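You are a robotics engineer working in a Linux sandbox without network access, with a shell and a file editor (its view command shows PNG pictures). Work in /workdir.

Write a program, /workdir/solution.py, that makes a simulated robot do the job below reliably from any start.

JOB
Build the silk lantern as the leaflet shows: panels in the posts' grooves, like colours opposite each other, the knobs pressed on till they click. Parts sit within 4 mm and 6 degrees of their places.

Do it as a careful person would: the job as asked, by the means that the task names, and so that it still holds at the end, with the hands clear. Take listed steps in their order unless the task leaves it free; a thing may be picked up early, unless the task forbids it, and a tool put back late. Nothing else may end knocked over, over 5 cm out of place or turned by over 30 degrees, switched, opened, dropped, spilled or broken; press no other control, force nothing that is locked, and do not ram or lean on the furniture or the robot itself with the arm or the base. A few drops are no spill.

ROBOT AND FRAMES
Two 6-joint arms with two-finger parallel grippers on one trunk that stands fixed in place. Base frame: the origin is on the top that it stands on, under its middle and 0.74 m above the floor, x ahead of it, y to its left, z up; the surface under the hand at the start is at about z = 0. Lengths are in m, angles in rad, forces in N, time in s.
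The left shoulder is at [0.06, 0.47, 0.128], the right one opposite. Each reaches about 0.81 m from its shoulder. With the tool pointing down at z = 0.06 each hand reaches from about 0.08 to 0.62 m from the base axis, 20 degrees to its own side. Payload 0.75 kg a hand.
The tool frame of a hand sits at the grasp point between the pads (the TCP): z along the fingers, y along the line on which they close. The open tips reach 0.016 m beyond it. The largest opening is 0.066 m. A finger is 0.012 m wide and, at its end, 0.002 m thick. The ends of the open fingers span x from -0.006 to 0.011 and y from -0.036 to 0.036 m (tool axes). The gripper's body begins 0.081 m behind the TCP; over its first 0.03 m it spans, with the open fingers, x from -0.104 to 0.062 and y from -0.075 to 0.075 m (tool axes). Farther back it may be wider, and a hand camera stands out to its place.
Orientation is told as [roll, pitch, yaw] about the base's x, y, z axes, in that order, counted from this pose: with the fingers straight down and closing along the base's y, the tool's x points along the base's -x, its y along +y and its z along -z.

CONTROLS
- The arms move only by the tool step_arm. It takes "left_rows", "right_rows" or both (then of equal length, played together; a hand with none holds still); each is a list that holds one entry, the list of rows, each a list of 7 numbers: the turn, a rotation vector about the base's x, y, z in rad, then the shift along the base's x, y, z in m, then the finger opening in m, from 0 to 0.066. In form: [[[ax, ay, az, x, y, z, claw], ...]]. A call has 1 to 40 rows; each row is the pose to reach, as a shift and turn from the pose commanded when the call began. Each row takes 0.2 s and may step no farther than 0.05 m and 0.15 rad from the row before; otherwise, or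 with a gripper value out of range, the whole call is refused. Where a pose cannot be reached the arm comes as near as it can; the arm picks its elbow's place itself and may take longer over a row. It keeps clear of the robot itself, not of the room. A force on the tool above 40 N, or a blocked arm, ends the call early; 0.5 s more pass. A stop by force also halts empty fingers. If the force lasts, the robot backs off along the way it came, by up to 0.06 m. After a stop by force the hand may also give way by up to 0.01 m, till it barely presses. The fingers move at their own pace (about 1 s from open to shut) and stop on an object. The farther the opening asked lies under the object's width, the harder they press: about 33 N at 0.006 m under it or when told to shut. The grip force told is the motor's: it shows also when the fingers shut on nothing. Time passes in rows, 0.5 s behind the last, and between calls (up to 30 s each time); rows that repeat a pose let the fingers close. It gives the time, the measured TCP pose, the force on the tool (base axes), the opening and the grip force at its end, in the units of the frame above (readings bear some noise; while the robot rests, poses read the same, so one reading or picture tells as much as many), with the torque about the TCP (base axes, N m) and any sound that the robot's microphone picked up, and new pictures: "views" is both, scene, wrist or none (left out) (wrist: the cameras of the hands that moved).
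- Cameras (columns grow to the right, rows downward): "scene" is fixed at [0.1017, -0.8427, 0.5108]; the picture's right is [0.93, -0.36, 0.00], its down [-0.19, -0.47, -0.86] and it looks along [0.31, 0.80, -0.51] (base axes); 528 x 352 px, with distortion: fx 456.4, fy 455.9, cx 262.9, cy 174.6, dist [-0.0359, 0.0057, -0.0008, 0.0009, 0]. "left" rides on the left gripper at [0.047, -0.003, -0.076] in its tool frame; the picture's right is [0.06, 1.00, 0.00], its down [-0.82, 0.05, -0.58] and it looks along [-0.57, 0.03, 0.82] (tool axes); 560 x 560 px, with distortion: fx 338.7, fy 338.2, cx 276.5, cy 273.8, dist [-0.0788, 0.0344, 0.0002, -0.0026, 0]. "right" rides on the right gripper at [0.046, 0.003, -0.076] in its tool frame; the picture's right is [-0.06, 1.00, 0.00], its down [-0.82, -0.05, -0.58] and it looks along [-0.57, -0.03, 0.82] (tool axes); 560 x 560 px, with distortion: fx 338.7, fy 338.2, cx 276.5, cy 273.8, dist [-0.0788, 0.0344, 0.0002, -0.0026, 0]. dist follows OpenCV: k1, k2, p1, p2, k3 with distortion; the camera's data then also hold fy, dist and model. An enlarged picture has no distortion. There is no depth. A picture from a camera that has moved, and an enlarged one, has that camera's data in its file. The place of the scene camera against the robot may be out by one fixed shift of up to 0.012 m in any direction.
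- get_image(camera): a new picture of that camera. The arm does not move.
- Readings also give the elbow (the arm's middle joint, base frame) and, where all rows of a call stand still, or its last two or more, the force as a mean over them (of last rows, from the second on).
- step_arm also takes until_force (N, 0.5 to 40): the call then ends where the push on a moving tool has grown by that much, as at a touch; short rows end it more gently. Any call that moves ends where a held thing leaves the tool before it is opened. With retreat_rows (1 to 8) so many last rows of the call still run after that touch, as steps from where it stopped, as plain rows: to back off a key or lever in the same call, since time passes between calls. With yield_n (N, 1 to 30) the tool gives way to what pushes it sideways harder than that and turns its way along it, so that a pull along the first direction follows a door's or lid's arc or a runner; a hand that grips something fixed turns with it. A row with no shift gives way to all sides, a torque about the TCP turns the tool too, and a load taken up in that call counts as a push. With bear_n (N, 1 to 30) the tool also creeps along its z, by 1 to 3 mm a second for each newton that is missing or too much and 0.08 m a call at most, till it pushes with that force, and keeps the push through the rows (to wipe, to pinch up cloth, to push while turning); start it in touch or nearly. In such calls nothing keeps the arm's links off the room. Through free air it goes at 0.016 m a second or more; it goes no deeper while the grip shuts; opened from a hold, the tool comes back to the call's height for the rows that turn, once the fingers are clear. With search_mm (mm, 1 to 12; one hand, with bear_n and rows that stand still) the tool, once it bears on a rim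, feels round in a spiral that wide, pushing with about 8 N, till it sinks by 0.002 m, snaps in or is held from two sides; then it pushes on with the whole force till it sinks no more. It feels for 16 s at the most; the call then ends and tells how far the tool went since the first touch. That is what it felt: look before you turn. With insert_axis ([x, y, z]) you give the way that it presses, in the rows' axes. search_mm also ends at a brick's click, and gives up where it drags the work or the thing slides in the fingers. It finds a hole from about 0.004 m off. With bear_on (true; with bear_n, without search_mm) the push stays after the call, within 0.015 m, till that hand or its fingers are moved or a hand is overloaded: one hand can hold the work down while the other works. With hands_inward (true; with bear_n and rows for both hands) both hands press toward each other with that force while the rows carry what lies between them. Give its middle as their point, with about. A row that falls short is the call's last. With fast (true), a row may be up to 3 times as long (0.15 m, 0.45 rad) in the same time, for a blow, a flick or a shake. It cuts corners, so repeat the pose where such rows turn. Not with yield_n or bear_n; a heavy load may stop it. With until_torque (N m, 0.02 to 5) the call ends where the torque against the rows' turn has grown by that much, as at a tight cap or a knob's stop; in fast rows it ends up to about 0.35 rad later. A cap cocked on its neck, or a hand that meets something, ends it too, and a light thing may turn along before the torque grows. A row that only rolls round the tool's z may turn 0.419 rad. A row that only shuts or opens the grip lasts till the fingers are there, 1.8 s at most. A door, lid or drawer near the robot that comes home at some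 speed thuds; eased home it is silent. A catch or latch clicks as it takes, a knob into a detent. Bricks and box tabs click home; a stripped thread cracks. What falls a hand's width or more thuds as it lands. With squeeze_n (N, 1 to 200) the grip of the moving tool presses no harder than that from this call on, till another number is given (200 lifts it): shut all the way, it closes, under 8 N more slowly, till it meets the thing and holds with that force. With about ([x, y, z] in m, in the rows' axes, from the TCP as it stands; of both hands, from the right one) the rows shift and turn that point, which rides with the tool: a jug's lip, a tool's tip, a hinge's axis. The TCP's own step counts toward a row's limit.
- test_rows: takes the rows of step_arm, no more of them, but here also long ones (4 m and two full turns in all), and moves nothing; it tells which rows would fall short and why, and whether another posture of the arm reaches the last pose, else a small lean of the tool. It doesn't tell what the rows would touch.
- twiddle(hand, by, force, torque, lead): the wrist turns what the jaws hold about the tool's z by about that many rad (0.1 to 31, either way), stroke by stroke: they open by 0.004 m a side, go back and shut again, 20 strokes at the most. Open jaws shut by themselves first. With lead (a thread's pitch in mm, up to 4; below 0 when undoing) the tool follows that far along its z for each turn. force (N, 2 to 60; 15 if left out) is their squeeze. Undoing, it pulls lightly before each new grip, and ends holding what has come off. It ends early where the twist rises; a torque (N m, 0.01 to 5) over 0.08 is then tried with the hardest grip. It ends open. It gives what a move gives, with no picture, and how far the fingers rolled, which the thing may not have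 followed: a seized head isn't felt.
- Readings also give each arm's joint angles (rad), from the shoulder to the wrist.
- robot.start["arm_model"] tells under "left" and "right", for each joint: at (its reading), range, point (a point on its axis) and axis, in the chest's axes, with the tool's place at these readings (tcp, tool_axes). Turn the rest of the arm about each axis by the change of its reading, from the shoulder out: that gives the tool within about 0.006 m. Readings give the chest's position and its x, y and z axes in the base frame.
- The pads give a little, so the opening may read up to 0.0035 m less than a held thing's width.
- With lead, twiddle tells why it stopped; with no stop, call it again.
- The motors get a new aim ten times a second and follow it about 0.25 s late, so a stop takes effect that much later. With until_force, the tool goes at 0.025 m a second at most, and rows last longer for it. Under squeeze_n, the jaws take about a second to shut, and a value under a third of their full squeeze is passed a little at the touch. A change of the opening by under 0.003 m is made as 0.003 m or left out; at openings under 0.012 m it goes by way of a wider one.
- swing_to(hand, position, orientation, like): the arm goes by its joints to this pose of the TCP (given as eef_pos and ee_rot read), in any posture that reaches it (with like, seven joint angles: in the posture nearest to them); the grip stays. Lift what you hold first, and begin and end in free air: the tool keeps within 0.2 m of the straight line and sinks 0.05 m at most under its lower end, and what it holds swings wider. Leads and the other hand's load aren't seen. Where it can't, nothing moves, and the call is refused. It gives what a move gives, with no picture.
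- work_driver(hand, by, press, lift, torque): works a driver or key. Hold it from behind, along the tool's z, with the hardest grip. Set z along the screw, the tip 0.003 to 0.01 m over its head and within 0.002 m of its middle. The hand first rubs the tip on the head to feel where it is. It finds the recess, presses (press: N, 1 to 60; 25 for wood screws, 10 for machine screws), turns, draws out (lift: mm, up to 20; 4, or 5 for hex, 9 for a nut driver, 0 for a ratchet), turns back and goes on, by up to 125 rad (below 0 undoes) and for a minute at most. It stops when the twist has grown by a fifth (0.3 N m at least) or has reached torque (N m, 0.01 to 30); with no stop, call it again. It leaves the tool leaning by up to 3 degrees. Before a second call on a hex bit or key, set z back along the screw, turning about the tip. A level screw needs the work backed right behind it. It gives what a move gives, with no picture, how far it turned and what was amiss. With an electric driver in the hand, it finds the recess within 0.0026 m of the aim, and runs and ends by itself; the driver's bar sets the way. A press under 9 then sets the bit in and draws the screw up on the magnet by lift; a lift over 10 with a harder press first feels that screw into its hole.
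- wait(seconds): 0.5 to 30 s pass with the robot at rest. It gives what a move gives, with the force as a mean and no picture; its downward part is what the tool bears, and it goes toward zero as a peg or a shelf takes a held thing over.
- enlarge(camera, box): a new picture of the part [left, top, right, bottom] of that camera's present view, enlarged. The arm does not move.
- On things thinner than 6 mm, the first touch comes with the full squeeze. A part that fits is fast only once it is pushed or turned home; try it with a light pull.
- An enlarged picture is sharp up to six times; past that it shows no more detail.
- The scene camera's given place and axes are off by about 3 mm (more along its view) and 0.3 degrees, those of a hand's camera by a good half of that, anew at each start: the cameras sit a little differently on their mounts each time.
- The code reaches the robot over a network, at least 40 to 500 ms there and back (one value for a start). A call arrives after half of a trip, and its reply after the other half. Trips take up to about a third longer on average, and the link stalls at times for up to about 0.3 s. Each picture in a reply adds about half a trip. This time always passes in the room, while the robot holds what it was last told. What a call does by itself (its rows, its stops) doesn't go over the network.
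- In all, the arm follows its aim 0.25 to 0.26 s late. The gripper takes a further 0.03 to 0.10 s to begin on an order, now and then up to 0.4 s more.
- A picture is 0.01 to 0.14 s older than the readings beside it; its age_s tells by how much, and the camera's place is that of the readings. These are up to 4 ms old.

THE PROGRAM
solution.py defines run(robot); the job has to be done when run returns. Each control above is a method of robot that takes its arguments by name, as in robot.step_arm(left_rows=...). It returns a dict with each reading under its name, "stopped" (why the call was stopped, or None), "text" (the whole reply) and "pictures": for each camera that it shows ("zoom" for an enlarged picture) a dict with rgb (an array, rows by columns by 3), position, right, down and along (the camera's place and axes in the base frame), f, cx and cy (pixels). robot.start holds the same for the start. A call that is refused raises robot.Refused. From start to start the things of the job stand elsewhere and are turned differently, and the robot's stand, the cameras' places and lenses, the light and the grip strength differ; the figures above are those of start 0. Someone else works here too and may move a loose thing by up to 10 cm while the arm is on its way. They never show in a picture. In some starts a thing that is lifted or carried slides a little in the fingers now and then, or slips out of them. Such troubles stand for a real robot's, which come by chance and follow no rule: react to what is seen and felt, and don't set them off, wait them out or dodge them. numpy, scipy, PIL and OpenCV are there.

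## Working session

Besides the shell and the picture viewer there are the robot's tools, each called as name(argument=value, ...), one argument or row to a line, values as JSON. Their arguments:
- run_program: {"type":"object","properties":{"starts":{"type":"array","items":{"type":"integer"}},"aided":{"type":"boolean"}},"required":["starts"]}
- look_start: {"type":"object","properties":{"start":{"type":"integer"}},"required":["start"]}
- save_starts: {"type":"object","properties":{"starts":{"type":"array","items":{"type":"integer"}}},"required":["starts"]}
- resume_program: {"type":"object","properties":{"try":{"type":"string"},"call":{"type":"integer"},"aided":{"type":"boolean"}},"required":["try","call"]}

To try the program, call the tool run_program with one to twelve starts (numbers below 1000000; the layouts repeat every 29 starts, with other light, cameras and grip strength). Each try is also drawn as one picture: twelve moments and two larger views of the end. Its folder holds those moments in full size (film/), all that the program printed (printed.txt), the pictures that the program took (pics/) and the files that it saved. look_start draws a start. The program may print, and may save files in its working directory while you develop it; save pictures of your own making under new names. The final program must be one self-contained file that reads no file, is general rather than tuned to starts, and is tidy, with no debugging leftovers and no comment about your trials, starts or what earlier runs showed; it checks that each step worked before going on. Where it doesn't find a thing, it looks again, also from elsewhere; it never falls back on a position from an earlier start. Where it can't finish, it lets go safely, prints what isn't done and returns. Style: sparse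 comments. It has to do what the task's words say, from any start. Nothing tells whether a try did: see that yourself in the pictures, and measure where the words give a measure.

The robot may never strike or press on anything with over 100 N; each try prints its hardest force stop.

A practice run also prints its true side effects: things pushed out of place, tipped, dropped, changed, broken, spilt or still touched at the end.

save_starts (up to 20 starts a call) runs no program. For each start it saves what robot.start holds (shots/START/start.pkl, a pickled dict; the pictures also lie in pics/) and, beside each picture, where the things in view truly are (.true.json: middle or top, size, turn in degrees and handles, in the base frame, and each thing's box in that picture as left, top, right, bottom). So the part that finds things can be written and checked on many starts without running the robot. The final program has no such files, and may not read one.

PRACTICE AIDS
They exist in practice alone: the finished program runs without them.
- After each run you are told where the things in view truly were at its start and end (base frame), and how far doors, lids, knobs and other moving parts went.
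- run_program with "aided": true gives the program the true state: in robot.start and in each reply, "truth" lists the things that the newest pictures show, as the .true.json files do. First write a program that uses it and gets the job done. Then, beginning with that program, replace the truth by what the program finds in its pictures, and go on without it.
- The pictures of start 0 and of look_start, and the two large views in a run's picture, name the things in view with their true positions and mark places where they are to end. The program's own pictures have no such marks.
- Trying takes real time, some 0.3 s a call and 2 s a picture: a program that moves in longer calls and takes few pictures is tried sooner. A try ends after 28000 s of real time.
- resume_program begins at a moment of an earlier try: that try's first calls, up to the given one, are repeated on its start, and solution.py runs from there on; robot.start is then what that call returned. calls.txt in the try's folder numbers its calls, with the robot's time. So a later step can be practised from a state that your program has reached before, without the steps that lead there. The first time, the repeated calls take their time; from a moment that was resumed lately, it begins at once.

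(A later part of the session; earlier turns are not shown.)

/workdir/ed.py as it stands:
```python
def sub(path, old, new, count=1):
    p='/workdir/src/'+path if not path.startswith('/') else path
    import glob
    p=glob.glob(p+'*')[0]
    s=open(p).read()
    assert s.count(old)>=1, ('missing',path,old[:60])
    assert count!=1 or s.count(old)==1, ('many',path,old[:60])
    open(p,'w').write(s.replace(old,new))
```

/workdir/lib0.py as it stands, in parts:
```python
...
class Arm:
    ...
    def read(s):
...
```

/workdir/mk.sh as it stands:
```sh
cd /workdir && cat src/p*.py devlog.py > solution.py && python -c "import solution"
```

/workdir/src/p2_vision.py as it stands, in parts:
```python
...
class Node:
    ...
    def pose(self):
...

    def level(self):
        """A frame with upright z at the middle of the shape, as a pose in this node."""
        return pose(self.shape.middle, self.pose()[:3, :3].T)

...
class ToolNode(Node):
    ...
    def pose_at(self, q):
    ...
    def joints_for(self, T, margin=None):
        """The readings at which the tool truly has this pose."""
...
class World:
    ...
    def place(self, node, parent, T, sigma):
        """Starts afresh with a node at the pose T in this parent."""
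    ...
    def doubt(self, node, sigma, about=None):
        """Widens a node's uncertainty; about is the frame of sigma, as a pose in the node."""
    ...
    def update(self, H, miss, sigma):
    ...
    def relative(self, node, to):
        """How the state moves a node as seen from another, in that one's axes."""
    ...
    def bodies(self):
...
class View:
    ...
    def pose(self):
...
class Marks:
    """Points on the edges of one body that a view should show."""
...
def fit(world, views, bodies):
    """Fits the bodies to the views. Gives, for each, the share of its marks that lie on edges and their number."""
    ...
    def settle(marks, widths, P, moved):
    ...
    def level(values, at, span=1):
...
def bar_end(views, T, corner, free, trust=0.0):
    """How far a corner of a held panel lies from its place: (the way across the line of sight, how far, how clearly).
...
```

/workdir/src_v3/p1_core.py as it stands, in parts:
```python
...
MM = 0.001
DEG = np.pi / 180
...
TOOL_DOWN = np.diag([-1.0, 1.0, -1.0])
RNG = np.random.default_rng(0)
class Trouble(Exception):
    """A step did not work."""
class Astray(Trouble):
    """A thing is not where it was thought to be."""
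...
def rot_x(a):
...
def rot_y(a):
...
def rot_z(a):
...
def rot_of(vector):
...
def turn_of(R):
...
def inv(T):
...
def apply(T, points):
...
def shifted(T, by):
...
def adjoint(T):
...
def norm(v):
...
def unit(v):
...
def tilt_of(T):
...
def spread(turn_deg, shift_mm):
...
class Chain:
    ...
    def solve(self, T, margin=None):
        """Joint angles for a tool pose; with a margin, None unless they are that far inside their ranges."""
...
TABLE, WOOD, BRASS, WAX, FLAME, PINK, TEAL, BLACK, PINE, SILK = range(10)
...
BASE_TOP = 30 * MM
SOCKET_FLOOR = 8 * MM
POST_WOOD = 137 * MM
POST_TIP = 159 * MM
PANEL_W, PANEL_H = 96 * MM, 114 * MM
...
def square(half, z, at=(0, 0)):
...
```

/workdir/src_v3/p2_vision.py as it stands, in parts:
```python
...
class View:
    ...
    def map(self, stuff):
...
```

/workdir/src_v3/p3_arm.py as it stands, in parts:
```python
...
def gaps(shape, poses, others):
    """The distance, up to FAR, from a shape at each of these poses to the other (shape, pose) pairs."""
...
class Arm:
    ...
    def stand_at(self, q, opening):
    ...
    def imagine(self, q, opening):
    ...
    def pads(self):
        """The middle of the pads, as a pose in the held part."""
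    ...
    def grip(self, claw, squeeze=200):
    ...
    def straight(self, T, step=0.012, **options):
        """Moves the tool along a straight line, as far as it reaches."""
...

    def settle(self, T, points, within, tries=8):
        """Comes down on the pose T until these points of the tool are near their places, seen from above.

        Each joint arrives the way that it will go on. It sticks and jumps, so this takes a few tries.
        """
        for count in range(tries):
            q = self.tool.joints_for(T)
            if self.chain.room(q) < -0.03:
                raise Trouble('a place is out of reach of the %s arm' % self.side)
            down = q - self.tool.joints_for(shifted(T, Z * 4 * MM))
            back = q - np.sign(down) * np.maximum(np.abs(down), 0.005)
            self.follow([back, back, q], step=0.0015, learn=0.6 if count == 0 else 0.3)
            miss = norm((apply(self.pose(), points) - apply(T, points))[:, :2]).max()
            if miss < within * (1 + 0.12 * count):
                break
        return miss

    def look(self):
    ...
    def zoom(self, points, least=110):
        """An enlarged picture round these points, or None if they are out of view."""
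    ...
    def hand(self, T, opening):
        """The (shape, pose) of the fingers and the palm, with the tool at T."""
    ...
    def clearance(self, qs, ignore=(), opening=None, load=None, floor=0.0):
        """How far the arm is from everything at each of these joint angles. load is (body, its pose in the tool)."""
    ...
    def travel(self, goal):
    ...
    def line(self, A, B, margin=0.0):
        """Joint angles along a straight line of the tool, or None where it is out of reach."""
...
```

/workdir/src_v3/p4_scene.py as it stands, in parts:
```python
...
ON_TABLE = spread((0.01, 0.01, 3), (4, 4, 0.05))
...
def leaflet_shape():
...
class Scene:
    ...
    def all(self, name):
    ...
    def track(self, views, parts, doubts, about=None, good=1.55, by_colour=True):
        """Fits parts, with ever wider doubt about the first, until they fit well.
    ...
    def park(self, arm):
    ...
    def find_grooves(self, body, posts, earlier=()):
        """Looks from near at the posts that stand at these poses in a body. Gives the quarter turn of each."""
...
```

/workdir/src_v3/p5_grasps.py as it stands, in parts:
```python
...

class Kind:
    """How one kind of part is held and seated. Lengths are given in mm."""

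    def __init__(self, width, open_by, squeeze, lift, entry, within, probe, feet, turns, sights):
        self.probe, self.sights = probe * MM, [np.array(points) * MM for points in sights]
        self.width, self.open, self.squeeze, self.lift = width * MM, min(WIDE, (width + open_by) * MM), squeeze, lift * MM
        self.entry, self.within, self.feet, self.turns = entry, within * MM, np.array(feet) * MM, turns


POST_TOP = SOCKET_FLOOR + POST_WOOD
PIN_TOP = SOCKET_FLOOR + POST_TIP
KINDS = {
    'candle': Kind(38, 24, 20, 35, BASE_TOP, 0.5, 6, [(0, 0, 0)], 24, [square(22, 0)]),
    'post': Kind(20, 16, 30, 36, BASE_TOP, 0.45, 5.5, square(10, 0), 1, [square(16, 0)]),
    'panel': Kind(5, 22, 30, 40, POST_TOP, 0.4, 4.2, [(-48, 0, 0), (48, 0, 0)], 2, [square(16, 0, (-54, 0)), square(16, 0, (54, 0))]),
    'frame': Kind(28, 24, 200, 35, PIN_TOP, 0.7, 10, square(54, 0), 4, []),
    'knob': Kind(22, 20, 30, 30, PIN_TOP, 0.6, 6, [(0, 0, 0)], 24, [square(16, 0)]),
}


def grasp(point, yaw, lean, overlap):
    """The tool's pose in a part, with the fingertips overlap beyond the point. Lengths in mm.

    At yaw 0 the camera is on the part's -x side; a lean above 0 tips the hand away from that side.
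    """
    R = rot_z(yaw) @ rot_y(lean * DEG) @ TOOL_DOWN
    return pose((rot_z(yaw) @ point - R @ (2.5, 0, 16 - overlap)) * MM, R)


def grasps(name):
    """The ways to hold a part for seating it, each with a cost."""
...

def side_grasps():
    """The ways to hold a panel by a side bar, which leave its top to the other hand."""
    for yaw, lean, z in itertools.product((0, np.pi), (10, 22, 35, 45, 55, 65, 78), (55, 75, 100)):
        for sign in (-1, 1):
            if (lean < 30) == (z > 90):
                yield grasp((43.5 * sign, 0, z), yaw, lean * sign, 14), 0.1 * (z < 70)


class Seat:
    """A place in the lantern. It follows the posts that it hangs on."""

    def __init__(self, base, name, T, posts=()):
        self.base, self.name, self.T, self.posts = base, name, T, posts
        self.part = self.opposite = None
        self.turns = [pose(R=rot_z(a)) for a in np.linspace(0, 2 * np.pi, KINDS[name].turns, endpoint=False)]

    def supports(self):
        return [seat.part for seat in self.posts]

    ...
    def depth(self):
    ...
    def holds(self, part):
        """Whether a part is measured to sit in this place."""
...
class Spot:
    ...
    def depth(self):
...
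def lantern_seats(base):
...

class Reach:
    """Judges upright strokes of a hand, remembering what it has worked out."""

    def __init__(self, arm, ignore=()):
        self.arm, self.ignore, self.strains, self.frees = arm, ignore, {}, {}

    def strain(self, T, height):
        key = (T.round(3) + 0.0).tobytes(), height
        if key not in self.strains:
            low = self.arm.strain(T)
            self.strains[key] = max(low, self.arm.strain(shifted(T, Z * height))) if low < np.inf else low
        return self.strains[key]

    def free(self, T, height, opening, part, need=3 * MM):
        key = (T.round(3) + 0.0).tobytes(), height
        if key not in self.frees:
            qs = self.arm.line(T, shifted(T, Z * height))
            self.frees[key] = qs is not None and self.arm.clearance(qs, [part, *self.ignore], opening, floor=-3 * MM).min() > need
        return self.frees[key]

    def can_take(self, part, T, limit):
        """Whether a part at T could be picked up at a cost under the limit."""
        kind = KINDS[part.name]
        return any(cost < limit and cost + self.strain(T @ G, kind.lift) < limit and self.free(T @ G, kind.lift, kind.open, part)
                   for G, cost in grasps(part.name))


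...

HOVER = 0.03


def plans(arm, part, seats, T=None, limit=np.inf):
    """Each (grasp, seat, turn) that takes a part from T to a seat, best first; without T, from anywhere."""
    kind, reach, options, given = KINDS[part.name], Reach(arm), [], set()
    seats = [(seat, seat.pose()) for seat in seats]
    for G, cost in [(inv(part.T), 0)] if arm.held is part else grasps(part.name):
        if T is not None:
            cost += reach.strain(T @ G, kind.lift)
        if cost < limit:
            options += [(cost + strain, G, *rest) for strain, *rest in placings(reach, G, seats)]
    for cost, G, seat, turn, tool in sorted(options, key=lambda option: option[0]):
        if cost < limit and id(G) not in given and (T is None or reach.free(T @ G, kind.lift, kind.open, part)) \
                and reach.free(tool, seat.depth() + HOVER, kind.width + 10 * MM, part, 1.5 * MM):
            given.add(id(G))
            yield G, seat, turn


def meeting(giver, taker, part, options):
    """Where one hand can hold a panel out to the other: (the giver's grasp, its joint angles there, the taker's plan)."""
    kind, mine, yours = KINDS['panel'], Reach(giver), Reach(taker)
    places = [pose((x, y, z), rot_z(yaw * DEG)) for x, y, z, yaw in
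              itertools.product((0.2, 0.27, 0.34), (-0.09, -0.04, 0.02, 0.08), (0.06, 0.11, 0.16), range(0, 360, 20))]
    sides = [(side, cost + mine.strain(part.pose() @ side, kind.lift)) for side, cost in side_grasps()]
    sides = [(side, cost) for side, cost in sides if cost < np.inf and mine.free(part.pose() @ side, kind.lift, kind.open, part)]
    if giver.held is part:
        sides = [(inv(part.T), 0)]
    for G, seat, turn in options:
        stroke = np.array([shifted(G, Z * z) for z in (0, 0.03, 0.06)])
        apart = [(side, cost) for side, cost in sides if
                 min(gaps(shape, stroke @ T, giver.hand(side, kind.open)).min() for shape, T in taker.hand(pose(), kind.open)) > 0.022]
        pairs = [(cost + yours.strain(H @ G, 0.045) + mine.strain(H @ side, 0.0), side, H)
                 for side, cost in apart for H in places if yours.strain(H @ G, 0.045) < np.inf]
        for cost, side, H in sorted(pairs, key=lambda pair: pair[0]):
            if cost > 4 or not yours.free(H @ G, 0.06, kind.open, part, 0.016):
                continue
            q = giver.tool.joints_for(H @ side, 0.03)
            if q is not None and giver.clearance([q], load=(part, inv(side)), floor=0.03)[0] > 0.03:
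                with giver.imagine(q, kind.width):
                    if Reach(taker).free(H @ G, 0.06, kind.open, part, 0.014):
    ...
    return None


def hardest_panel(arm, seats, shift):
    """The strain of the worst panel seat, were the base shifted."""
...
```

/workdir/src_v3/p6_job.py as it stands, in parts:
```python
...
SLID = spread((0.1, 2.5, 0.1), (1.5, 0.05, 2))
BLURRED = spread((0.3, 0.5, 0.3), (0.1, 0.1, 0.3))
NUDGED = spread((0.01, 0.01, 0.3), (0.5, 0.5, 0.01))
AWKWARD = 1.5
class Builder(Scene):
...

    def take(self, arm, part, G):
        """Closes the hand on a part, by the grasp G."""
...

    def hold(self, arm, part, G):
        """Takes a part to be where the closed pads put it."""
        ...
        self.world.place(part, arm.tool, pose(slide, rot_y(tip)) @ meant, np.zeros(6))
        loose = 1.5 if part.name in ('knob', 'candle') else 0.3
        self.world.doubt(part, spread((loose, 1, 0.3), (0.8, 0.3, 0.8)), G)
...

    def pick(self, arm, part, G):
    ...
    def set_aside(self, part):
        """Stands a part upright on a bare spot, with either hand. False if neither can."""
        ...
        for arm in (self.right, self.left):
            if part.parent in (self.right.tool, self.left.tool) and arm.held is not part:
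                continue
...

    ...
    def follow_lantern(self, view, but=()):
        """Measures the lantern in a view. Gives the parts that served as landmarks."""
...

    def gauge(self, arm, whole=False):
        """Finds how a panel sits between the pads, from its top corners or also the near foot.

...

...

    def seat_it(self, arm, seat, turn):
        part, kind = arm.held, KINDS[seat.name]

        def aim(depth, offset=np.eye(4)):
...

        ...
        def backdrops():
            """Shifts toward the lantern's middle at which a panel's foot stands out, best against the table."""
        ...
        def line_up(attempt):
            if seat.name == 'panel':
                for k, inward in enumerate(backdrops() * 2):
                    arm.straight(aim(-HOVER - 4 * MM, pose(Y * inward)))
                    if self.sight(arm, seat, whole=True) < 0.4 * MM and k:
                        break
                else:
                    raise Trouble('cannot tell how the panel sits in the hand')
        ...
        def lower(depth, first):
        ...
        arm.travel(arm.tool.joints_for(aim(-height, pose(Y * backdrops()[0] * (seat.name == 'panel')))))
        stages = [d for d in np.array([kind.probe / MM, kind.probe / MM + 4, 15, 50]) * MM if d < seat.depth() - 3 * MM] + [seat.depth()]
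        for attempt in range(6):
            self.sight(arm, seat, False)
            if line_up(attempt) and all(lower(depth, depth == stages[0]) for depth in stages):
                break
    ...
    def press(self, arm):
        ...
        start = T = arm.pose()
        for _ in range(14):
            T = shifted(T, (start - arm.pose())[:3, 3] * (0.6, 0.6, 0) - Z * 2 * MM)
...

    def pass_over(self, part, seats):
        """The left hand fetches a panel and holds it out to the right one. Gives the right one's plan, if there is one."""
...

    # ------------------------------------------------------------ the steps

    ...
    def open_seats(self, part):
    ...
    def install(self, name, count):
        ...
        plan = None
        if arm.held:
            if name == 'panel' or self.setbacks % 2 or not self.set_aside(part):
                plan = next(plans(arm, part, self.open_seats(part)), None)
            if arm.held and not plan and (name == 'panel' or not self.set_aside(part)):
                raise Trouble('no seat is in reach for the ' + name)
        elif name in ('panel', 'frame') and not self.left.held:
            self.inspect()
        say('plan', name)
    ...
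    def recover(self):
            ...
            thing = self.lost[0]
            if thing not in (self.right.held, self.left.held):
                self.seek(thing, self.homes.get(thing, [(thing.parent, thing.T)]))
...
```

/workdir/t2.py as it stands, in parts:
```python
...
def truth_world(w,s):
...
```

```bash
cd /workdir && cat > /tmp/e.py <<'EOF'
exec(open('ed.py').read())
def between(path,a,b,new):
    import glob
    p=glob.glob('/workdir/src/'+path+'*')[0]; s=open(p).read(); i=s.index(a); j=s.index(b,i); open(p,'w').write(s[:i]+new+s[j:])
between('p6','    def gauge(','    def seat_it(','''    def gauge(self, arm, earlier=None):
        """Finds how a panel sits between the pads, from its top corners or, given a list of earlier views, also its foot.

        Gives the enlarged views and how far the corners were off.
        """
        part, world, whole = arm.held, self.world, earlier is not None
        near = np.sign(apply(inv(part.T), arm.camera.T[:3, 3])[0])
        corners = (np.array([(-48, 0, 114), (48, 0, 114), (48, 0, 0)]) * (near, 1, 1) * MM)[:2 + whole]
        zooms = [arm.zoom(apply(part.pose(), corners[:1]), 140), arm.zoom(apply(part.pose(), corners[1:]), 150 + 70 * whole)]
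        if not all(zooms):
            raise Trouble('the panel has swung out of view')
        for _ in range(1 + 2 * whole):
            T = inv(arm.camera.T) @ part.T
            ends = [bar_end([pair[k > 0] for pair in [zooms, *(earlier or ())]], T, corner, k != 1, 0.7 * (not whole))
                    for k, corner in enumerate(corners)]
            ways, misses, scores = map(np.array, zip(*ends))
            say('  gauge', misses / MM, scores)
            off = np.abs(misses).max() if scores.min() > 1.05 else np.inf
            if whole or 0.6 * MM < off < np.inf:
                world.doubt(part, SLID * (1, 1, 1, 1, 0, 1), arm.pads())
                A = adjoint(inv(T)) @ world.relative(part, arm.camera)
                world.update(np.c_[np.cross(corners, ways), ways] @ A, misses, np.where(scores > 1.05, 0.1, 10) * MM)
            if whole:
                world.doubt(part, BLURRED * SIDEWAYS, arm.pads())
                fit(world, zooms, [part])
            if off < 0.4 * MM:
                break
        return zooms, off

    def sight(self, arm, seat, close=True, touching=False):
        """Measures the held part and its seat. Gives how far a panel's corners were off."""
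        part, kind, world = arm.held, KINDS[seat.name], self.world
        view = arm.look()
        fixed = self.follow_lantern(view, seat.supports() if touching else ())
        zooms, off = [], 0
        if seat.name != 'panel':
            score = self.track([view], [part], [SLID * k for k in (0.6, 1.5, 4)], arm.pads(), 1.65)
            if score is not None and score < 1.1:
                raise Trouble('cannot tell how the %s sits in the hand' % part.name)
        elif part.pose()[2, 3] > POST_TOP - 0.012:
            zooms, off = self.gauge(arm)
        if close:
            marks = Marks(world, view, part).points
            zooms += [arm.zoom(apply(part.pose(), points)) for points in kind.sights
                      if (norm(marks - points.mean(0)) < np.ptp(points[:, 0])).any()]
            world.doubt(part, BLURRED * (SIDEWAYS if seat.name == 'panel' else 1), arm.pads())
            world.doubt(self.base, NUDGED)
            fine = fit(world, [zoom for zoom in zooms if zoom], fixed + [part])
            say('  zoom', [(b.name, *f) for b, f in fine.items() if f[1]])
        say('sight', turn_of(part.T @ self.G) / DEG, (part.T @ self.G)[:3, 3] / MM)
        return off

''')
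sub('p6',"NUDGED = ","SIDEWAYS = np.array([1, 0, 1, 0, 1, 0])\nNUDGED = ")
sub('p6','''                for k, inward in enumerate(backdrops() * 2):
                    arm.straight(aim(-HOVER - 4 * MM, pose(Y * inward)))
                    if self.sight(arm, seat, whole=True) < 0.4 * MM and k:
                        break
                else:''','''                earlier = []
                for k, inward in enumerate(backdrops() + backdrops()[:2]):
                    arm.straight(aim(-HOVER - (12, 3)[k % 2] * MM, pose(Y * inward)))
                    zooms, off = self.gauge(arm, earlier)
                    if earlier and off < 0.4 * MM:
                        break
                    earlier = [zooms]
                else:''')
sub('p6','''        stages = [d for d in np.array([kind.probe / MM, kind.probe / MM + 4, 15, 50]) * MM if d < seat.depth() - 3 * MM] + [seat.depth()]
''','')
sub('p6',"all(lower(depth, depth == stages[0]) for depth in stages)","all(lower(depth, depth == kind.stages[0]) for depth in kind.stages)")
sub('p6',"for _ in range(14):","for _ in range(18):")
between('p5','class Kind','def grasp(','''class Kind:
    """How one kind of part is held and seated. Lengths are given in mm.

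    It enters its seat at the height entry, lined up to within so much at its feet, and goes down by stages.
    """

    def __init__(self, width, open_by, squeeze, lift, entry, within, stages, feet, turns, sights):
        self.width, self.open, self.squeeze, self.lift = width * MM, (width + open_by) * MM, squeeze, lift * MM
        self.entry, self.within, self.stages, self.feet = entry, within * MM, np.array(stages) * MM, np.array(feet) * MM
        self.turns, self.sights = turns, [points * MM for points in sights]


POST_TOP = SOCKET_FLOOR + POST_WOOD
PIN_TOP = SOCKET_FLOOR + POST_TIP
HOVER = 0.03
KINDS = {
    'candle': Kind(38, 24, 20, 35, BASE_TOP, 0.5, (6, 10, 15, 22), [(0, 0, 0)], 24, [square(22, 0)]),
    'post': Kind(20, 16, 30, 36, BASE_TOP, 0.45, (5.5, 9.5, 15, 22), square(10, 0), 1, [square(16, 0)]),
    'panel': Kind(5, 22, 30, 40, POST_TOP, 0.4, (4.2, 8.2, 15, 50, 115), [(-48, 0, 0), (48, 0, 0)], 2,
                  [square(16, 0, (-54, 0)), square(16, 0, (54, 0))]),
    'frame': Kind(28, 24, 200, 35, PIN_TOP, 0.7, (10, 14, 22), square(54, 0), 4, []),
    'knob': Kind(22, 20, 200, 30, PIN_TOP, 0.6, (6.5,), [(0, 0, 0)], 24, [square(16, 0)]),
}


''')
sub('p5',"HOVER = 0.03\n\n\ndef plans","def plans")
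sub('p5','''

class Seat:''','''

def pinches():
    """The ways to take a panel that lies flat: one fingertip on the silk, and a bar between the two."""
    for face, k, side, along, lean in itertools.product((-1, 1), range(4), (-1, 1), (-20, 20), (0, -12, 12)):
        G = grasp((along, side * (52.5, 43.5)[k % 2], 0.5), k * np.pi / 2, lean, 0)
        yield pose(Z * PANEL_H / 2, rot_x(face * np.pi / 2)) @ G, 0.5 + (lean / 12) ** 2


def is_pinch(part, G):
    return part.name == 'panel' and abs(G[1, 2]) > 0.5


class Seat:''')
between('p5','class Reach','    def can_take','''class Reach:
    """Judges strokes of a hand, upright or along the tool, remembering what it has worked out."""

    def __init__(self, arm, ignore=(), upright=True):
        self.arm, self.ignore, self.upright, self.strains, self.frees = arm, ignore, upright, {}, {}

    def away(self, T):
        return Z if self.upright else -T[:3, 2]

    def strain(self, T, height):
        key = (T.round(3) + 0.0).tobytes(), height
        if key not in self.strains:
            low = self.arm.strain(T)
            self.strains[key] = max(low, self.arm.strain(shifted(T, self.away(T) * height))) if low < np.inf else low
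        return self.strains[key]

    def free(self, T, height, opening, part, need=3 * MM):
        key = (T.round(3) + 0.0).tobytes(), height
        if key not in self.frees:
            qs = self.arm.line(T, shifted(T, self.away(T) * height))
            self.frees[key] = qs is not None and self.arm.clearance(qs, [part, *self.ignore], opening, floor=-3 * MM).min() > need
        return self.frees[key]

''')
between('p5','def meeting','def hardest_panel','''def holds(arm, part):
    """The (grasp, cost) by which a hand has a panel, or could take it to pass it on."""
    if arm.held is part:
        return [(inv(part.T), 0)]
    kind, reach, T = KINDS['panel'], Reach(arm), part.pose()
    ways = pinches() if abs(T[2, 1]) > 0.6 else side_grasps()
    ways = sorted(((G, cost + reach.strain(T @ G, kind.lift)) for G, cost in ways), key=lambda way: way[1])
    return list(itertools.islice(((G, cost) for G, cost in ways
                                  if cost < np.inf and reach.free(T @ G, kind.lift, kind.open, part)), 20))


def meeting(giver, taker, part, wanted):
    """Where a hand can hold a panel out for one of the wanted grasps: (its own grasp, its joint angles there, that one)."""
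    kind, yours, mine = KINDS['panel'], Reach(taker, upright=False), holds(giver, part)
    others = [(body.shape, body.pose()) for body in giver.world.bodies() if body.shape.stuff[0] != BLACK and body is not part]
    for limit, sway in ((2, 0), (3, 0.4), (4, 2), (6, 2)):
        places = np.array([pose(middle, rot_of(RNG.normal(size=3) * sway) @ rot_z(RNG.uniform(0, 7))) @ pose(-Z * PANEL_H / 2)
                           for middle in RNG.uniform((0.17, -0.13, 0.11), (0.43, 0.13, 0.32), (2500, 3))])
        places = places[gaps(part.shape, places, others) > 0.035]
        for G in wanted:
            stroke = np.array([G @ pose(-Z * z) for z in (0, 0.03, 0.06)])
            apart = [(own, cost) for own, cost in mine if
                     min(gaps(shape, stroke @ T, giver.hand(own, kind.open)).min() for shape, T in taker.hand(pose(), kind.open)) > 0.022]
            pairs = [(cost + yours.strain(H @ G, 0.045) + giver.strain(H @ own) + 2 * H[2, 3], own, H)
                     for own, cost in apart for H in places if yours.strain(H @ G, 0.045) < limit]
            for cost, own, H in sorted(pairs, key=lambda pair: pair[0])[:150]:
                if cost > limit or not yours.free(H @ G, 0.06, kind.open, part, 0.016):
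                    continue
                q = giver.tool.joints_for(H @ own, 0.03)
                if q is not None and giver.clearance([q], load=(part, inv(own)), floor=0.03)[0] > 0.03:
                    with giver.imagine(q, kind.width):
                        if Reach(taker, upright=False).free(H @ G, 0.06, kind.open, part, 0.014):
                            return own, q, G
    return None


''')
sub('p3','''    def settle(self, T, points, within, tries=8):
        """Comes down on the pose T until these points of the tool are near their places, seen from above.
''','''    def settle(self, T, points, within, tries=8, above=Z):
        """Comes down on the pose T until these points of the tool are near their places, seen from above.
''')
sub('p3',"shifted(T, Z * 4 * MM))\n            back","shifted(T, above * 4 * MM))\n            back")
sub('p3',"miss = norm((apply(self.pose(), points) - apply(T, points))[:, :2]).max()","miss = norm(np.cross(apply(self.pose(), points) - apply(T, points), above)).max()")
between('p6','    def take(','    def hold(','''    def holder(self, part):
        return next((arm for arm in (self.right, self.left) if arm.held is part), None)

    def take(self, arm, part, G):
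        """Closes the hand on a part, by the grasp G."""
        kind, pinch, resting = KINDS[part.name], is_pinch(part, G), not self.holder(part)
        reach = Reach(arm, upright=resting)
        above = reach.away(part.pose() @ G)
        if resting:
            self.homes[part] = [(part.parent, part.T)]
        arm.claw = kind.open
        height = next((h for h in (0.06, 0.045) if reach.strain(part.pose() @ G, h) < 2
                       and reach.free(part.pose() @ G, h, kind.open, part)), kind.lift)
        arm.travel(arm.tool.joints_for(shifted(part.pose() @ G, above * height)))
        for height in (0.022, 0.0):
            before = part.pose()
            self.world.doubt(part, spread((0.5, 0, 0), 0) * (part.name == 'panel'))
            score = self.track([arm.look()], [part], [ON_TABLE * k for k in (0.3, 1, 2.5)], part.level(above))
            if score is not None and score < 1.2 or norm((part.pose() - before)[:3, 3]) > 0.02:
                raise Astray(part)
            arm.straight(shifted(part.pose() @ G, above * (height + 3 * MM)), 0.008)
        miss = arm.settle(part.pose() @ G, np.zeros((1, 3)), 0.9 * MM, 3, above)
        if pinch:
            arm.straight(shifted(part.pose() @ G, -Z * 3 * MM), 0.002, learn=0)
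        arm.grip(0.0, kind.squeeze)
        say('grip', part.name, arm.opening / MM, miss / MM, (inv(G) @ inv(part.pose()) @ arm.pose())[:3, 3] / MM)
        if abs(arm.opening - (9 * MM if pinch else kind.width) + MM) > 3.2 * MM or arm.opening < 1.5 * MM:
            arm.grip(kind.open)
            raise Astray(part, 'was missed')
        self.hold(arm, part, G)

''')
sub('p6',"loose = 1.5 if part.name in ('knob', 'candle') else 0.3","loose = 1.5 if part.name in ('knob', 'candle') or is_pinch(part, G) else 0.3")
sub('p2','''    def level(self):
        """A frame with upright z at the middle of the shape, as a pose in this node."""
        return pose(self.shape.middle, self.pose()[:3, :3].T)''','''    def level(self, up=Z):
        """A frame at the middle of the shape with its z along up, as a pose in this node."""
        return pose(self.shape.middle, self.pose()[:3, :3].T @ rot_of(unit(np.cross(Z, up)) * np.arccos(up[2])))''')
between('p6','    def pass_over(','    # ------------------------------------------------------------ the steps','''    def hand_over(self, giver, taker, part, wanted):
        """One hand holds a panel out, and the other takes it by one of the wanted grasps. Gives that one, or None."""
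        self.park(taker)
        meet = meeting(giver, taker, part, wanted)
        if not meet:
            return None
        own, q, G = meet
        say('pass', giver.side, giver.tool.pose_at(q)[:3, 3], own[:3, 2], own[:3, 3], tilt_of(giver.tool.pose_at(q) @ inv(own)) / DEG)
        if not giver.held:
            self.pick(giver, part, own)
        giver.travel(q)
        self.world.doubt(part, SLID * 2, giver.pads())
        self.take(taker, part, G)
        giver.held = None
        giver.grip(KINDS['panel'].open)
        giver.straight(giver.pose() @ pose(-Z * 0.06))
        self.park(giver)
        return G

    def pick_for(self, part, seats, limit=np.inf):
        """Picks a resting part up with the right hand, if it can then be seated. Gives (grasp, seat, turn), or None."""
        plan = None if self.holder(part) else next(plans(self.right, part, seats, part.pose(), limit), None)
        if plan:
            self.pick(self.right, part, plan[0])
        return plan

    def fetch_panel(self, part, seats):
        """Gets a panel's top into the right hand, passing it from hand to hand where needed."""
        left, right = self.left, self.right
        sides = [G for G, _ in side_grasps() if abs(G[0, 2]) > 0.85 and G[2, 3] < 0.09]
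        for _ in range(3):
            plan = self.pick_for(part, seats, AWKWARD)
            if not plan and not right.held:
                self.park(right)
                options = list(plans(right, part, seats))
                taken = self.hand_over(left, right, part, [G for G, *_ in options])
                plan = next((option for option in options if option[0] is taken), None) or self.pick_for(part, seats)
            if plan:
                return plan
            if not any(self.hand_over(giver, taker, part, sides) is not None
                       for giver, taker in ((right, left), (left, right)) if not taker.held):
                break
        return None

    def fetch(self, part, seats):
        """Gets a part into the right hand. Gives (grasp, seat, turn)."""
        if part.name == 'panel':
            plan = self.fetch_panel(part, seats)
        else:
            if self.holder(part) or part.shape is self.shapes['plain post'] and tilt_of(part.pose()) > 10 * DEG:
                if not self.set_aside(part):
                    raise Trouble('cannot stand the %s up' % part.name)
            if part.shape is self.shapes['plain post']:
                turn, = self.find_grooves(part, [pose()])
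                self.world.place(part, None, part.pose() @ turn, ON_TABLE)
                part.shape = self.shapes['post']
            plan = self.pick_for(part, seats, AWKWARD)
            if not plan:
                self.set_aside(part)
                plan = self.pick_for(part, seats)
        if not plan:
            raise Trouble('cannot get the ' + part.name)
        return plan

''')
sub('p6','''        if arm.held:
            if name == 'panel' or self.setbacks % 2 or not self.set_aside(part):
                plan = next(plans(arm, part, self.open_seats(part)), None)
            if arm.held and not plan and (name == 'panel' or not self.set_aside(part)):
                raise Trouble('no seat is in reach for the ' + name)
        elif name in ('panel', 'frame') and not self.left.held:
''','''        if arm.held and self.setbacks % 2 and part.shape is not self.shapes['plain post']:
            plan = next(plans(arm, part, self.open_seats(part)), None)
        elif name in ('panel', 'frame') and not self.holder(part):
''')
sub('p6',"            if part.parent in (self.right.tool, self.left.tool) and arm.held is not part:","            if self.holder(part) not in (arm, None):")
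sub('p6',"            if thing not in (self.right.held, self.left.held):","            if not self.holder(thing):")
sub('p5','''    for G, cost in [(inv(part.T), 0)] if arm.held is part else grasps(part.name):
''','''    ways = list(grasps(part.name))
    if arm.held is part:
        near = any(norm(D[:3, 3]) < 0.02 and norm(turn_of(D)) < 0.3 for G, _ in ways for D in [part.T @ G])
        ways = [(inv(part.T), 0)] if near or part.name != 'panel' else []
    for G, cost in ways:
''')
EOF
python /tmp/e.py
cat > devlog.py <<'EOF'


import pickle as _pk, traceback as _tb, time as _time, resource as _rs
_st={}
def _f(x):
    if isinstance(x,(float,np.floating)): return '%.2f'%x
    if isinstance(x,(list,tuple,np.ndarray)): return '['+' '.join(_f(y) for y in x)+']'
    return str(x)
def say(*a):
    r=_st.get('r'); print('%d t%.0f '%(r.n,r.clock)+' '.join(_f(x) for x in a),file=r.txt,flush=True) if r else print(*map(_f,a))
class Log:
    def __init__(s,robot):
        s.r=robot; s.start=robot.start; s.Refused=robot.Refused; s.clock=0; s.n=-1
        s.txt=open('say.txt','w'); s.out=open('log.pkl','wb'); s.add(('start',{},robot.start))
    def add(s,x): s.n+=1; _pk.dump(x,s.out); s.out.flush()
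    def __getattr__(s,n):
        f=getattr(s.r,n)
        def g(**kw):
            try: r=f(**kw)
            except s.Refused as e: say('REFUSED',n,str(e)[:200]); s.add((n,kw,{'refused':str(e)})); raise
            s.clock=r.get('clock',s.clock); k=dict(r); k['pictures']={c:dict(p,rgb=cv2.imencode('.png',np.ascontiguousarray(p['rgb']))[1]) for c,p in r.get('pictures',{}).items()}
            s.add((n,kw,k))
            if r.get('stopped') or r.get('heard') or 'out of reach' in r.get('text',''): say('!!',n,r.get('stopped'),r.get('heard'),'OUT OF REACH' if 'out of reach' in r['text'] else '')
            return r
        return g
_run=run
def run(robot):
    r=_st['r']=Log(robot); t0=_time.process_time()
    try: _run(r)
    except Exception: say(_tb.format_exc()); print(_tb.format_exc()[-600:])
    say('cpu',_time.process_time()-t0,_rs.getrusage(0).ru_maxrss//1024)
EOF
cat > rr.py <<'EOF'
import glob,pickle,os,cv2
def last(n=1): return sorted(glob.glob('/workdir/runs/*'))[-n]
def load(d):
    f=open(d+'/log.pkl','rb'); L=[]
    while True:
        try: L.append(pickle.load(f))
        except Exception: break
    return L[0] if isinstance(L[0],list) else L
def dec(p): return dict(p,rgb=cv2.imdecode(p['rgb'],1)) if p['rgb'].ndim<3 else p
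def pics(log): return [(i,k,p,r) for i,(n,kw,r) in enumerate(log) for k,p in r.get('pictures',{}).items()]
EOF
./mk.sh; cat a7.py; cat a5.py | head -40
```

```text
exec(open('t2.py').read())
for s in map(int,sys.argv[1:]):
    class R: start=start_of(s)
    S=Builder(R); w=S.world; B=truth_world(w,s); del w.keep_out['unseen']; w.keep_out['back']=leaflet_shape(),pose((.57,-.19,0)); t0=time.time()
    for a in (S.left,S.right): a.stand_at(a.chain.solve(pose(a.chain.shoulder+(.24,0,.17),TOOL_DOWN)),.06)
    for n,b in B.items(): b.name=n.rstrip('0123456789')
    S.parts=list(B.values()); base=S.base=S.all('base')[0]; seats=S.seats=lantern_seats(base); out=[]; arm=S.right
    for b in S.all('panel'): b.shape=S.shapes[b.shape.stuff[-1]]
    def lean(G): return round(np.degrees(np.arcsin(G[2,0]))) 
    for _ in range(2):
      h=hardest_panel(arm,seats,np.zeros(3)); out.append('%.1f'%h)
      if h>0.7:
        others = [(body.shape, body.pose()) for body in w.bodies() if body.shape.stuff[0] != BLACK and body is not base]
        toward = unit((arm.chain.shoulder - base.pose()[:3, 3]) * (1, 1, 0))
        shifts = [rot_z(angle * DEG) @ toward * far * MM for angle in range(-60, 61, 15) for far in (15, 25, 35, 45)]
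        shifts = [(min(hardest_panel(arm, seats, shift), 9) + 10 * norm(shift) - shift @ toward, shift) for shift in shifts
                  if gaps(base.shape, np.array([shifted(base.pose(), shift * t) for t in (0.5, 1)]), others).min() > 0.01]
        if not shifts: out.append('blocked'); break
        sh=min(shifts, key=lambda pair: pair[0])[1]; base.T=shifted(base.T,sh); out.append(str((sh*1000).round()[:2]))
      else: break
    for p in S.all('knob')+S.all('frame'):
        with S.foresight() as reach:
            if not reach.can_take(p,p.pose(),AWKWARD): out.append('aside-'+p.name)
    for seat in seats[:5]:
        p=[b for b in B.values() if b.name==seat.name and b not in [x.part for x in seats]][0]; seat.part=p; p.T=seat.pose()
    for p in sorted(S.all('panel'),key=lambda p:norm(p.T[:3,3]-S.right.chain.shoulder)):
        free=S.open_seats(p)
        r=next(plans(S.right,p,free,p.pose(),1.5),None)
        if r: out.append('D%d'%lean(r[0]))
        else:
            m=meeting(S.left,S.right,p,plans(S.right,p,free))
            if m is None:
                r=next(plans(S.right,p,free,p.pose()),None); out.append('d%d'%lean(r[0]) if r else 'XX'); r=r or (None,free[0],pose())
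            else: r=m[2]; out.append('H%d/%d'%(lean(r[0]),lean(m[0])))
        r[1].part=p; p.T=r[1].pose()@r[2]
    print(s,*out,'%.0fs'%(time.time()-t0))
exec(open('t2.py').read())
for s in map(int,sys.argv[1:]):
    class R: start=start_of(s)
    S=Scene(R); w=S.world; B=truth_world(w,s); del w.keep_out['unseen']; w.keep_out['back']=leaflet_shape(),pose((.57,-.19,0))
    for a in (S.left,S.right): a.stand_at(a.chain.solve(pose(a.chain.shoulder+(.24,0,.17),TOOL_DOWN)),.06)
    for n,b in B.items(): b.name=n.rstrip('0123456789')
    base=[b for b in B.values() if b.name=='base'][0]; seats=lantern_seats(base); out=[]
    def lean(G): return round(np.degrees(np.arcsin(G[2,0]))) 
    rack=[n for n in w.nodes if n.name=='rack'][0]
    for seat in seats[:5]:
        p=[b for b in B.values() if b.name==seat.name and b not in [x.part for x in seats]][0]; seat.part=p; p.T=seat.pose()
    P=[b for b in B.values() if b.name=='panel']; p=P[0]
    for seat in seats[5:9]:
        r=next(plans(S.right,p,[seat]),None)
        out.append('%d/%.1f'%(lean(r[0]),Reach(S.right).strain(seat.pose()@r[2]@r[0],seat.depth()+HOVER)) if r else 'X')
    for seat,p in zip(seats[5:9],P): seat.part=p; p.T=seat.pose()
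    f=[b for b in B.values() if b.name=='frame'][0]; r=next(plans(S.right,f,[seats[9]],f.pose()),None); out.append('F%d'%lean(r[0]) if r else 'FX'); seats[9].part=f; f.T=seats[9].pose()
    for k in [b for b in B.values() if b.name=='knob']:
        r=next(plans(S.right,k,seats[10:],k.pose()),None); out.append('k%d'%lean(r[0]) if r else 'kX(%.2f %.2f)'%tuple(k.T[:2,3]))
    print(s,'b %.2f %.2f %d r %.2f %.2f'%(*base.T[:2,3],yaw_of(base.T)/DEG%90,*rack.T[:2,3]),*out)
```

```bash
cd /workdir && python - <<'EOF'
s=open('a7.py').read()
s=s.replace("m=meeting(S.left,S.right,p,plans(S.right,p,free))","t1=time.time(); opts=list(plans(S.right,p,free)); m=meeting(S.left,S.right,p,[o[0] for o in opts])")
s=s.replace("r=m[2]; out.append('H%d/%d'%(lean(r[0]),lean(m[0])))","r=[o for o in opts if o[0] is m[2]][0]; H=S.left.tool.pose_at(m[1])@inv(m[0]); out.append('H%d/%d(z%.0f t%.0f %.0fs)'%(lean(r[0]),lean(m[0]),H[2,3]*1e3,tilt_of(H)/DEG,time.time()-t1))")
open('a7.py','w').write(s)
EOF
export OMP_NUM_THREADS=1; (timeout 560 python a7.py $(seq 0 2 28) > /tmp/o1 2>&1 &) ; timeout 560 python a7.py $(seq 1 2 27) > /tmp/o2 2>&1; sleep 15; sort -n /tmp/o1 /tmp/o2
```

```text
0 0.1 aside-knob D0 D-8 H-8/55(z62 t0 1s) H-8/55(z66 t0 1s) 4s
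1 0.0 H-8/55(z92 t0 1s) H-8/55(z66 t0 1s) H-8/55(z66 t0 1s) H0/55(z67 t0 1s) 5s
2 0.0 D0 D-8 H0/65(z81 t0 1s) H0/65(z67 t0 1s) 2s
3 inf [-43. -14.] 0.5 H0/65(z67 t0 1s) H-8/55(z66 t0 1s) H-8/55(z60 t0 1s) H-8/55(z65 t0 1s) 6s
4 0.0 H-8/45(z85 t0 1s) H-8/55(z65 t0 1s) H0/55(z77 t0 1s) H-8/55(z80 t0 1s) 6s
5 0.6 aside-knob H0/65(z76 t0 1s) H-8/55(z61 t0 1s) H-8/55(z66 t0 1s) H-8/55(z63 t0 1s) 6s
6 0.1 D-8 D-15 XX H-8/55(z65 t0 1s) 5s
7 0.0 D-8 H0/65(z68 t0 1s) H0/65(z67 t0 1s) H0/55(z62 t0 1s) 2s
8 0.0 D0 D0 H8/-78(z121 t0 1s) H0/55(z62 t0 1s) 2s
9 0.0 aside-knob D-15 H0/65(z109 t0 2s) H0/65(z92 t0 1s) H0/65(z67 t0 1s) 6s
10 0.0 D0 H-8/45(z68 t0 1s) H-8/55(z67 t0 1s) H0/65(z67 t0 1s) 4s
11 0.0 D0 D-8 H-8/55(z66 t0 1s) H-8/55(z69 t0 1s) 2s
12 0.0 aside-frame H-8/55(z92 t0 1s) H-8/55(z76 t0 1s) H-8/55(z65 t0 1s) H-8/45(z71 t0 1s) 5s
13 0.1 H0/65(z64 t0 1s) H8/-78(z120 t0 2s) H-8/55(z73 t0 1s) H-8/55(z60 t0 1s) 5s
14 0.0 H0/65(z101 t0 1s) H0/65(z83 t0 1s) H0/65(z61 t0 1s) H0/65(z67 t0 1s) 5s
15 0.0 D-15 H-8/55(z65 t0 2s) H-8/55(z69 t0 1s) H-8/55(z63 t0 1s) 4s
16 0.0 H-8/45(z68 t0 1s) H-8/45(z63 t0 1s) H-8/55(z71 t0 1s) H0/65(z67 t0 1s) 4s
17 1.0 [-11. -33.] 0.2 H-8/55(z74 t0 1s) H0/55(z71 t0 2s) H0/55(z86 t0 1s) H0/55(z62 t0 1s) 5s
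18 0.0 H-8/55(z60 t0 1s) H0/55(z97 t0 1s) H-8/55(z75 t0 1s) H-8/55(z65 t0 1s) 4s
19 0.0 D-8 H0/65(z82 t0 1s) H0/65(z63 t0 1s) H-8/55(z62 t0 1s) 3s
20 0.0 D-8 H-8/55(z70 t0 1s) H-8/55(z81 t0 1s) H-8/55(z68 t0 1s) 4s
21 0.0 H0/55(z87 t0 1s) H0/55(z87 t0 1s) H0/55(z60 t0 1s) H0/65(z68 t0 1s) 5s
22 0.0 H-8/55(z70 t0 1s) H-8/55(z87 t0 1s) H-8/55(z66 t0 1s) H-8/55(z66 t0 1s) 5s
23 inf [-27. -23.] 0.2 H0/65(z103 t0 1s) H0/65(z66 t0 1s) H0/65(z76 t0 1s) H0/65(z67 t0 1s) 4s
24 0.1 H-8/55(z93 t0 1s) H-8/55(z63 t0 1s) H-8/45(z67 t0 1s) H0/55(z63 t0 1s) 6s
25 0.0 H-8/55(z72 t0 1s) H8/-78(z114 t0 1s) H8/-78(z76 t0 1s) H0/65(z65 t0 1s) 4s
26 0.0 D0 H-8/55(z63 t0 1s) H-8/55(z76 t0 1s) H-8/55(z62 t0 1s) 4s
27 0.1 aside-knob H0/55(z75 t0 1s) H0/65(z79 t0 1s) H0/65(z66 t0 1s) H0/65(z71 t0 1s) 6s
28 0.4 H0/65(z70 t0 1s) H0/65(z62 t0 1s) H0/65(z69 t0 1s) XX 4s
```

```bash
cd /workdir && cat > /tmp/e.py <<'EOF'
exec(open('ed.py').read())
sub('p5','''def side_grasps():
    """The ways to hold a panel by a side bar, which leave its top to the other hand."""
    for yaw, lean, z in itertools.product((0, np.pi), (10, 22, 35, 45, 55, 65, 78), (55, 75, 100)):
        for sign in (-1, 1):
            if (lean < 30) == (z > 90):
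                yield grasp((43.5 * sign, 0, z), yaw, lean * sign, 14), 0.1 * (z < 70)
''','''def side_grasps():
    """The ways to hold a panel by a side bar, which leave its top to the other hand."""
    for yaw, sign, lean, z in itertools.product((0, np.pi), (-1, 1), (35, 45, 55, 65, 78), (55, 75)):
        yield grasp((43.5 * sign, 0, z), yaw, lean * sign, 14), 0.1 * (z < 70)


def corner_grasps():
    for yaw, sign, lean in itertools.product((0, np.pi), (-1, 1), (0, 12, 25, 40)):
        yield grasp((39 * sign, 0, 105), yaw, lean * sign, 12), 0.3
''')
sub('p5',"ways = pinches() if abs(T[2, 1]) > 0.6 else side_grasps()","ways = pinches() if abs(T[2, 1]) > 0.6 else [*side_grasps(), *corner_grasps()]")
sub('p6',"if abs(G[0, 2]) > 0.85 and G[2, 3] < 0.09]","if abs(G[0, 2]) > 0.9]")
EOF
python /tmp/e.py; cat > a8.py <<'EOF'
# offline chains: a8.py mode starts ; moves are faked
exec(open('t2.py').read())
class Fake(Builder):
    def park(s,a): a.stand_at(a.chain.solve(pose(a.chain.shoulder+(.24,0,.17),TOOL_DOWN)),.06)
    def pick(s,arm,part,G):
        q=arm.tool.joints_for(shifted(part.pose()@G,Z*.04)); arm.stand_at(q,.005); part.parent,part.T=arm.tool,inv(G); arm.held=part; s.out.append(arm.side[0].upper()+('p' if is_pinch(part,G) else ''))
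    def hand_over(s,giver,taker,part,wanted):
        s.park(taker); m=meeting(giver,taker,part,wanted)
        if not m: return None
        own,q,G=m
        if not giver.held: s.pick(giver,part,own)
        giver.stand_at(q,.005); H=part.pose(); taker.stand_at(taker.tool.joints_for(H@G),.005); part.parent,part.T=taker.tool,inv(G); taker.held=part; giver.held=None; s.park(giver)
        s.out.append('>%s%.0f'%(taker.side[0],tilt_of(H)/DEG)); return G
mode=sys.argv[1]
for s in map(int,sys.argv[2:]):
    class R: start=start_of(s)
    S=Fake(R); w=S.world; B=truth_world(w,s); del w.keep_out['unseen']; w.keep_out['back']=leaflet_shape(),pose((.57,-.19,0)); t0=time.time()
    for a in (S.left,S.right): S.park(a)
    for n,b in B.items(): b.name=n.rstrip('0123456789')
    S.parts=list(B.values()); base=S.base=S.all('base')[0]; seats=S.seats=lantern_seats(base); out=[]
    for b in S.all('panel'): b.shape=S.shapes[b.shape.stuff[-1]]
    for seat in seats[:5]:
        p=[b for b in B.values() if b.name==seat.name and b not in [x.part for x in seats]][0]; seat.part=p; p.T=seat.pose()
    for p in sorted(S.all('panel'),key=lambda p:norm(p.T[:3,3]-S.right.chain.shoulder)):
        free=S.open_seats(p); S.out=[]; t1=time.time(); tag=''
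        if mode!='rack':
            others=[(b.shape,b.pose()) for b in w.bodies() if b is not p]+list(w.keep_out.values())
            while True:
                c=RNG.uniform((.12,-.5,0),(.52,.2,0)); T=pose(c,rot_z(RNG.uniform(0,7)))@(pose((0,.057,.0025),rot_x(90*DEG)) if mode=='flat' else pose((-.057,0,.048),rot_y(90*DEG)))
                if gaps(p.shape,T[None],others)[0]>.005: break
            p.parent,p.T=None,T; tag='(%.2f %.2f)'%tuple(c[:2])
        r=S.fetch_panel(p,free); out.append(tag+''.join(S.out)+('' if r else ' XX')+' %.0fs'%(time.time()-t1)); r=r or (None,free[0],pose())
        r[1].part=p; p.parent=None; p.T=r[1].pose()@r[2]; S.left.held=S.right.held=None; S.park(S.left); S.park(S.right)
    print(s,mode,' | '.join(out),flush=True)
EOF
export OMP_NUM_THREADS=1; (timeout 560 python a8.py flat 0 1 2 6 9 12 13 25 > /tmp/o1 2>&1 &) ; timeout 560 python a8.py rack 6 28 8 25 > /tmp/o2 2>&1;  timeout 460 python a8.py edge 0 1 2 6 >> /tmp/o2 2>&1; sleep 20; cat /tmp/o1 /tmp/o2
```

```text
0 flat (0.28 0.12)Lp>r0 2s | (0.30 -0.46)Rp>l0>r0 10s | (0.31 -0.41)Rp>l0>r0 10s | (0.24 -0.21)Rp>l0>r0>l0 XX 7s
1 flat (0.14 -0.12)Lp>r0 2s | (0.22 -0.43)Rp>l0>r0 4s | (0.29 0.18)Lp>r0 2s | (0.27 -0.42)Rp>l0>r0 11s
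2 flat (0.16 -0.10)Lp>r0 3s | (0.47 -0.47)Rp>l0>r0 16s | (0.35 0.15)Lp>r0 3s | (0.32 0.08)Lp>r0 2s
6 flat (0.20 -0.32)Rp>l0>r0 7s | (0.44 -0.19)Rp>l0>r0 13s | (0.42 -0.25)Rp>l0>r0 7s | (0.13 -0.04)Lp>r0 4s
6 rack R 0s | R 0s | R>l0>r0 6s | L>r0 2s
28 rack L>r0 1s | L>r0 1s | L>r0 1s | L>r0>l0>r0 5s
8 rack R 0s | R 0s | L>r0 1s | L>r0 1s
25 rack L>r0 1s | L>r0 1s | L>r0 1s | L>r0 1s
0 edge (0.37 -0.31) XX 8s | (0.31 -0.34)R>l0>r0 6s | (0.19 -0.11)L>r0 2s | (0.13 -0.32)R>l0>r0 4s
1 edge (0.21 -0.30)R>l0>r0 5s | (0.13 0.17)L>r0 2s | (0.28 -0.39)R>l0>r0 5s | (0.24 -0.37)R>l0>r0 5s
2 edge (0.21 -0.27) XX 8s | (0.43 0.16)L>r0 2s | (0.39 0.11)L>r0 2s | (0.27 0.20)L>r0 2s
6 edge (0.14 -0.10) XX 9s | (0.39 0.12)L>r0 2s | (0.40 -0.23) XX 10s | (0.49 0.15)L>r0 2s
```

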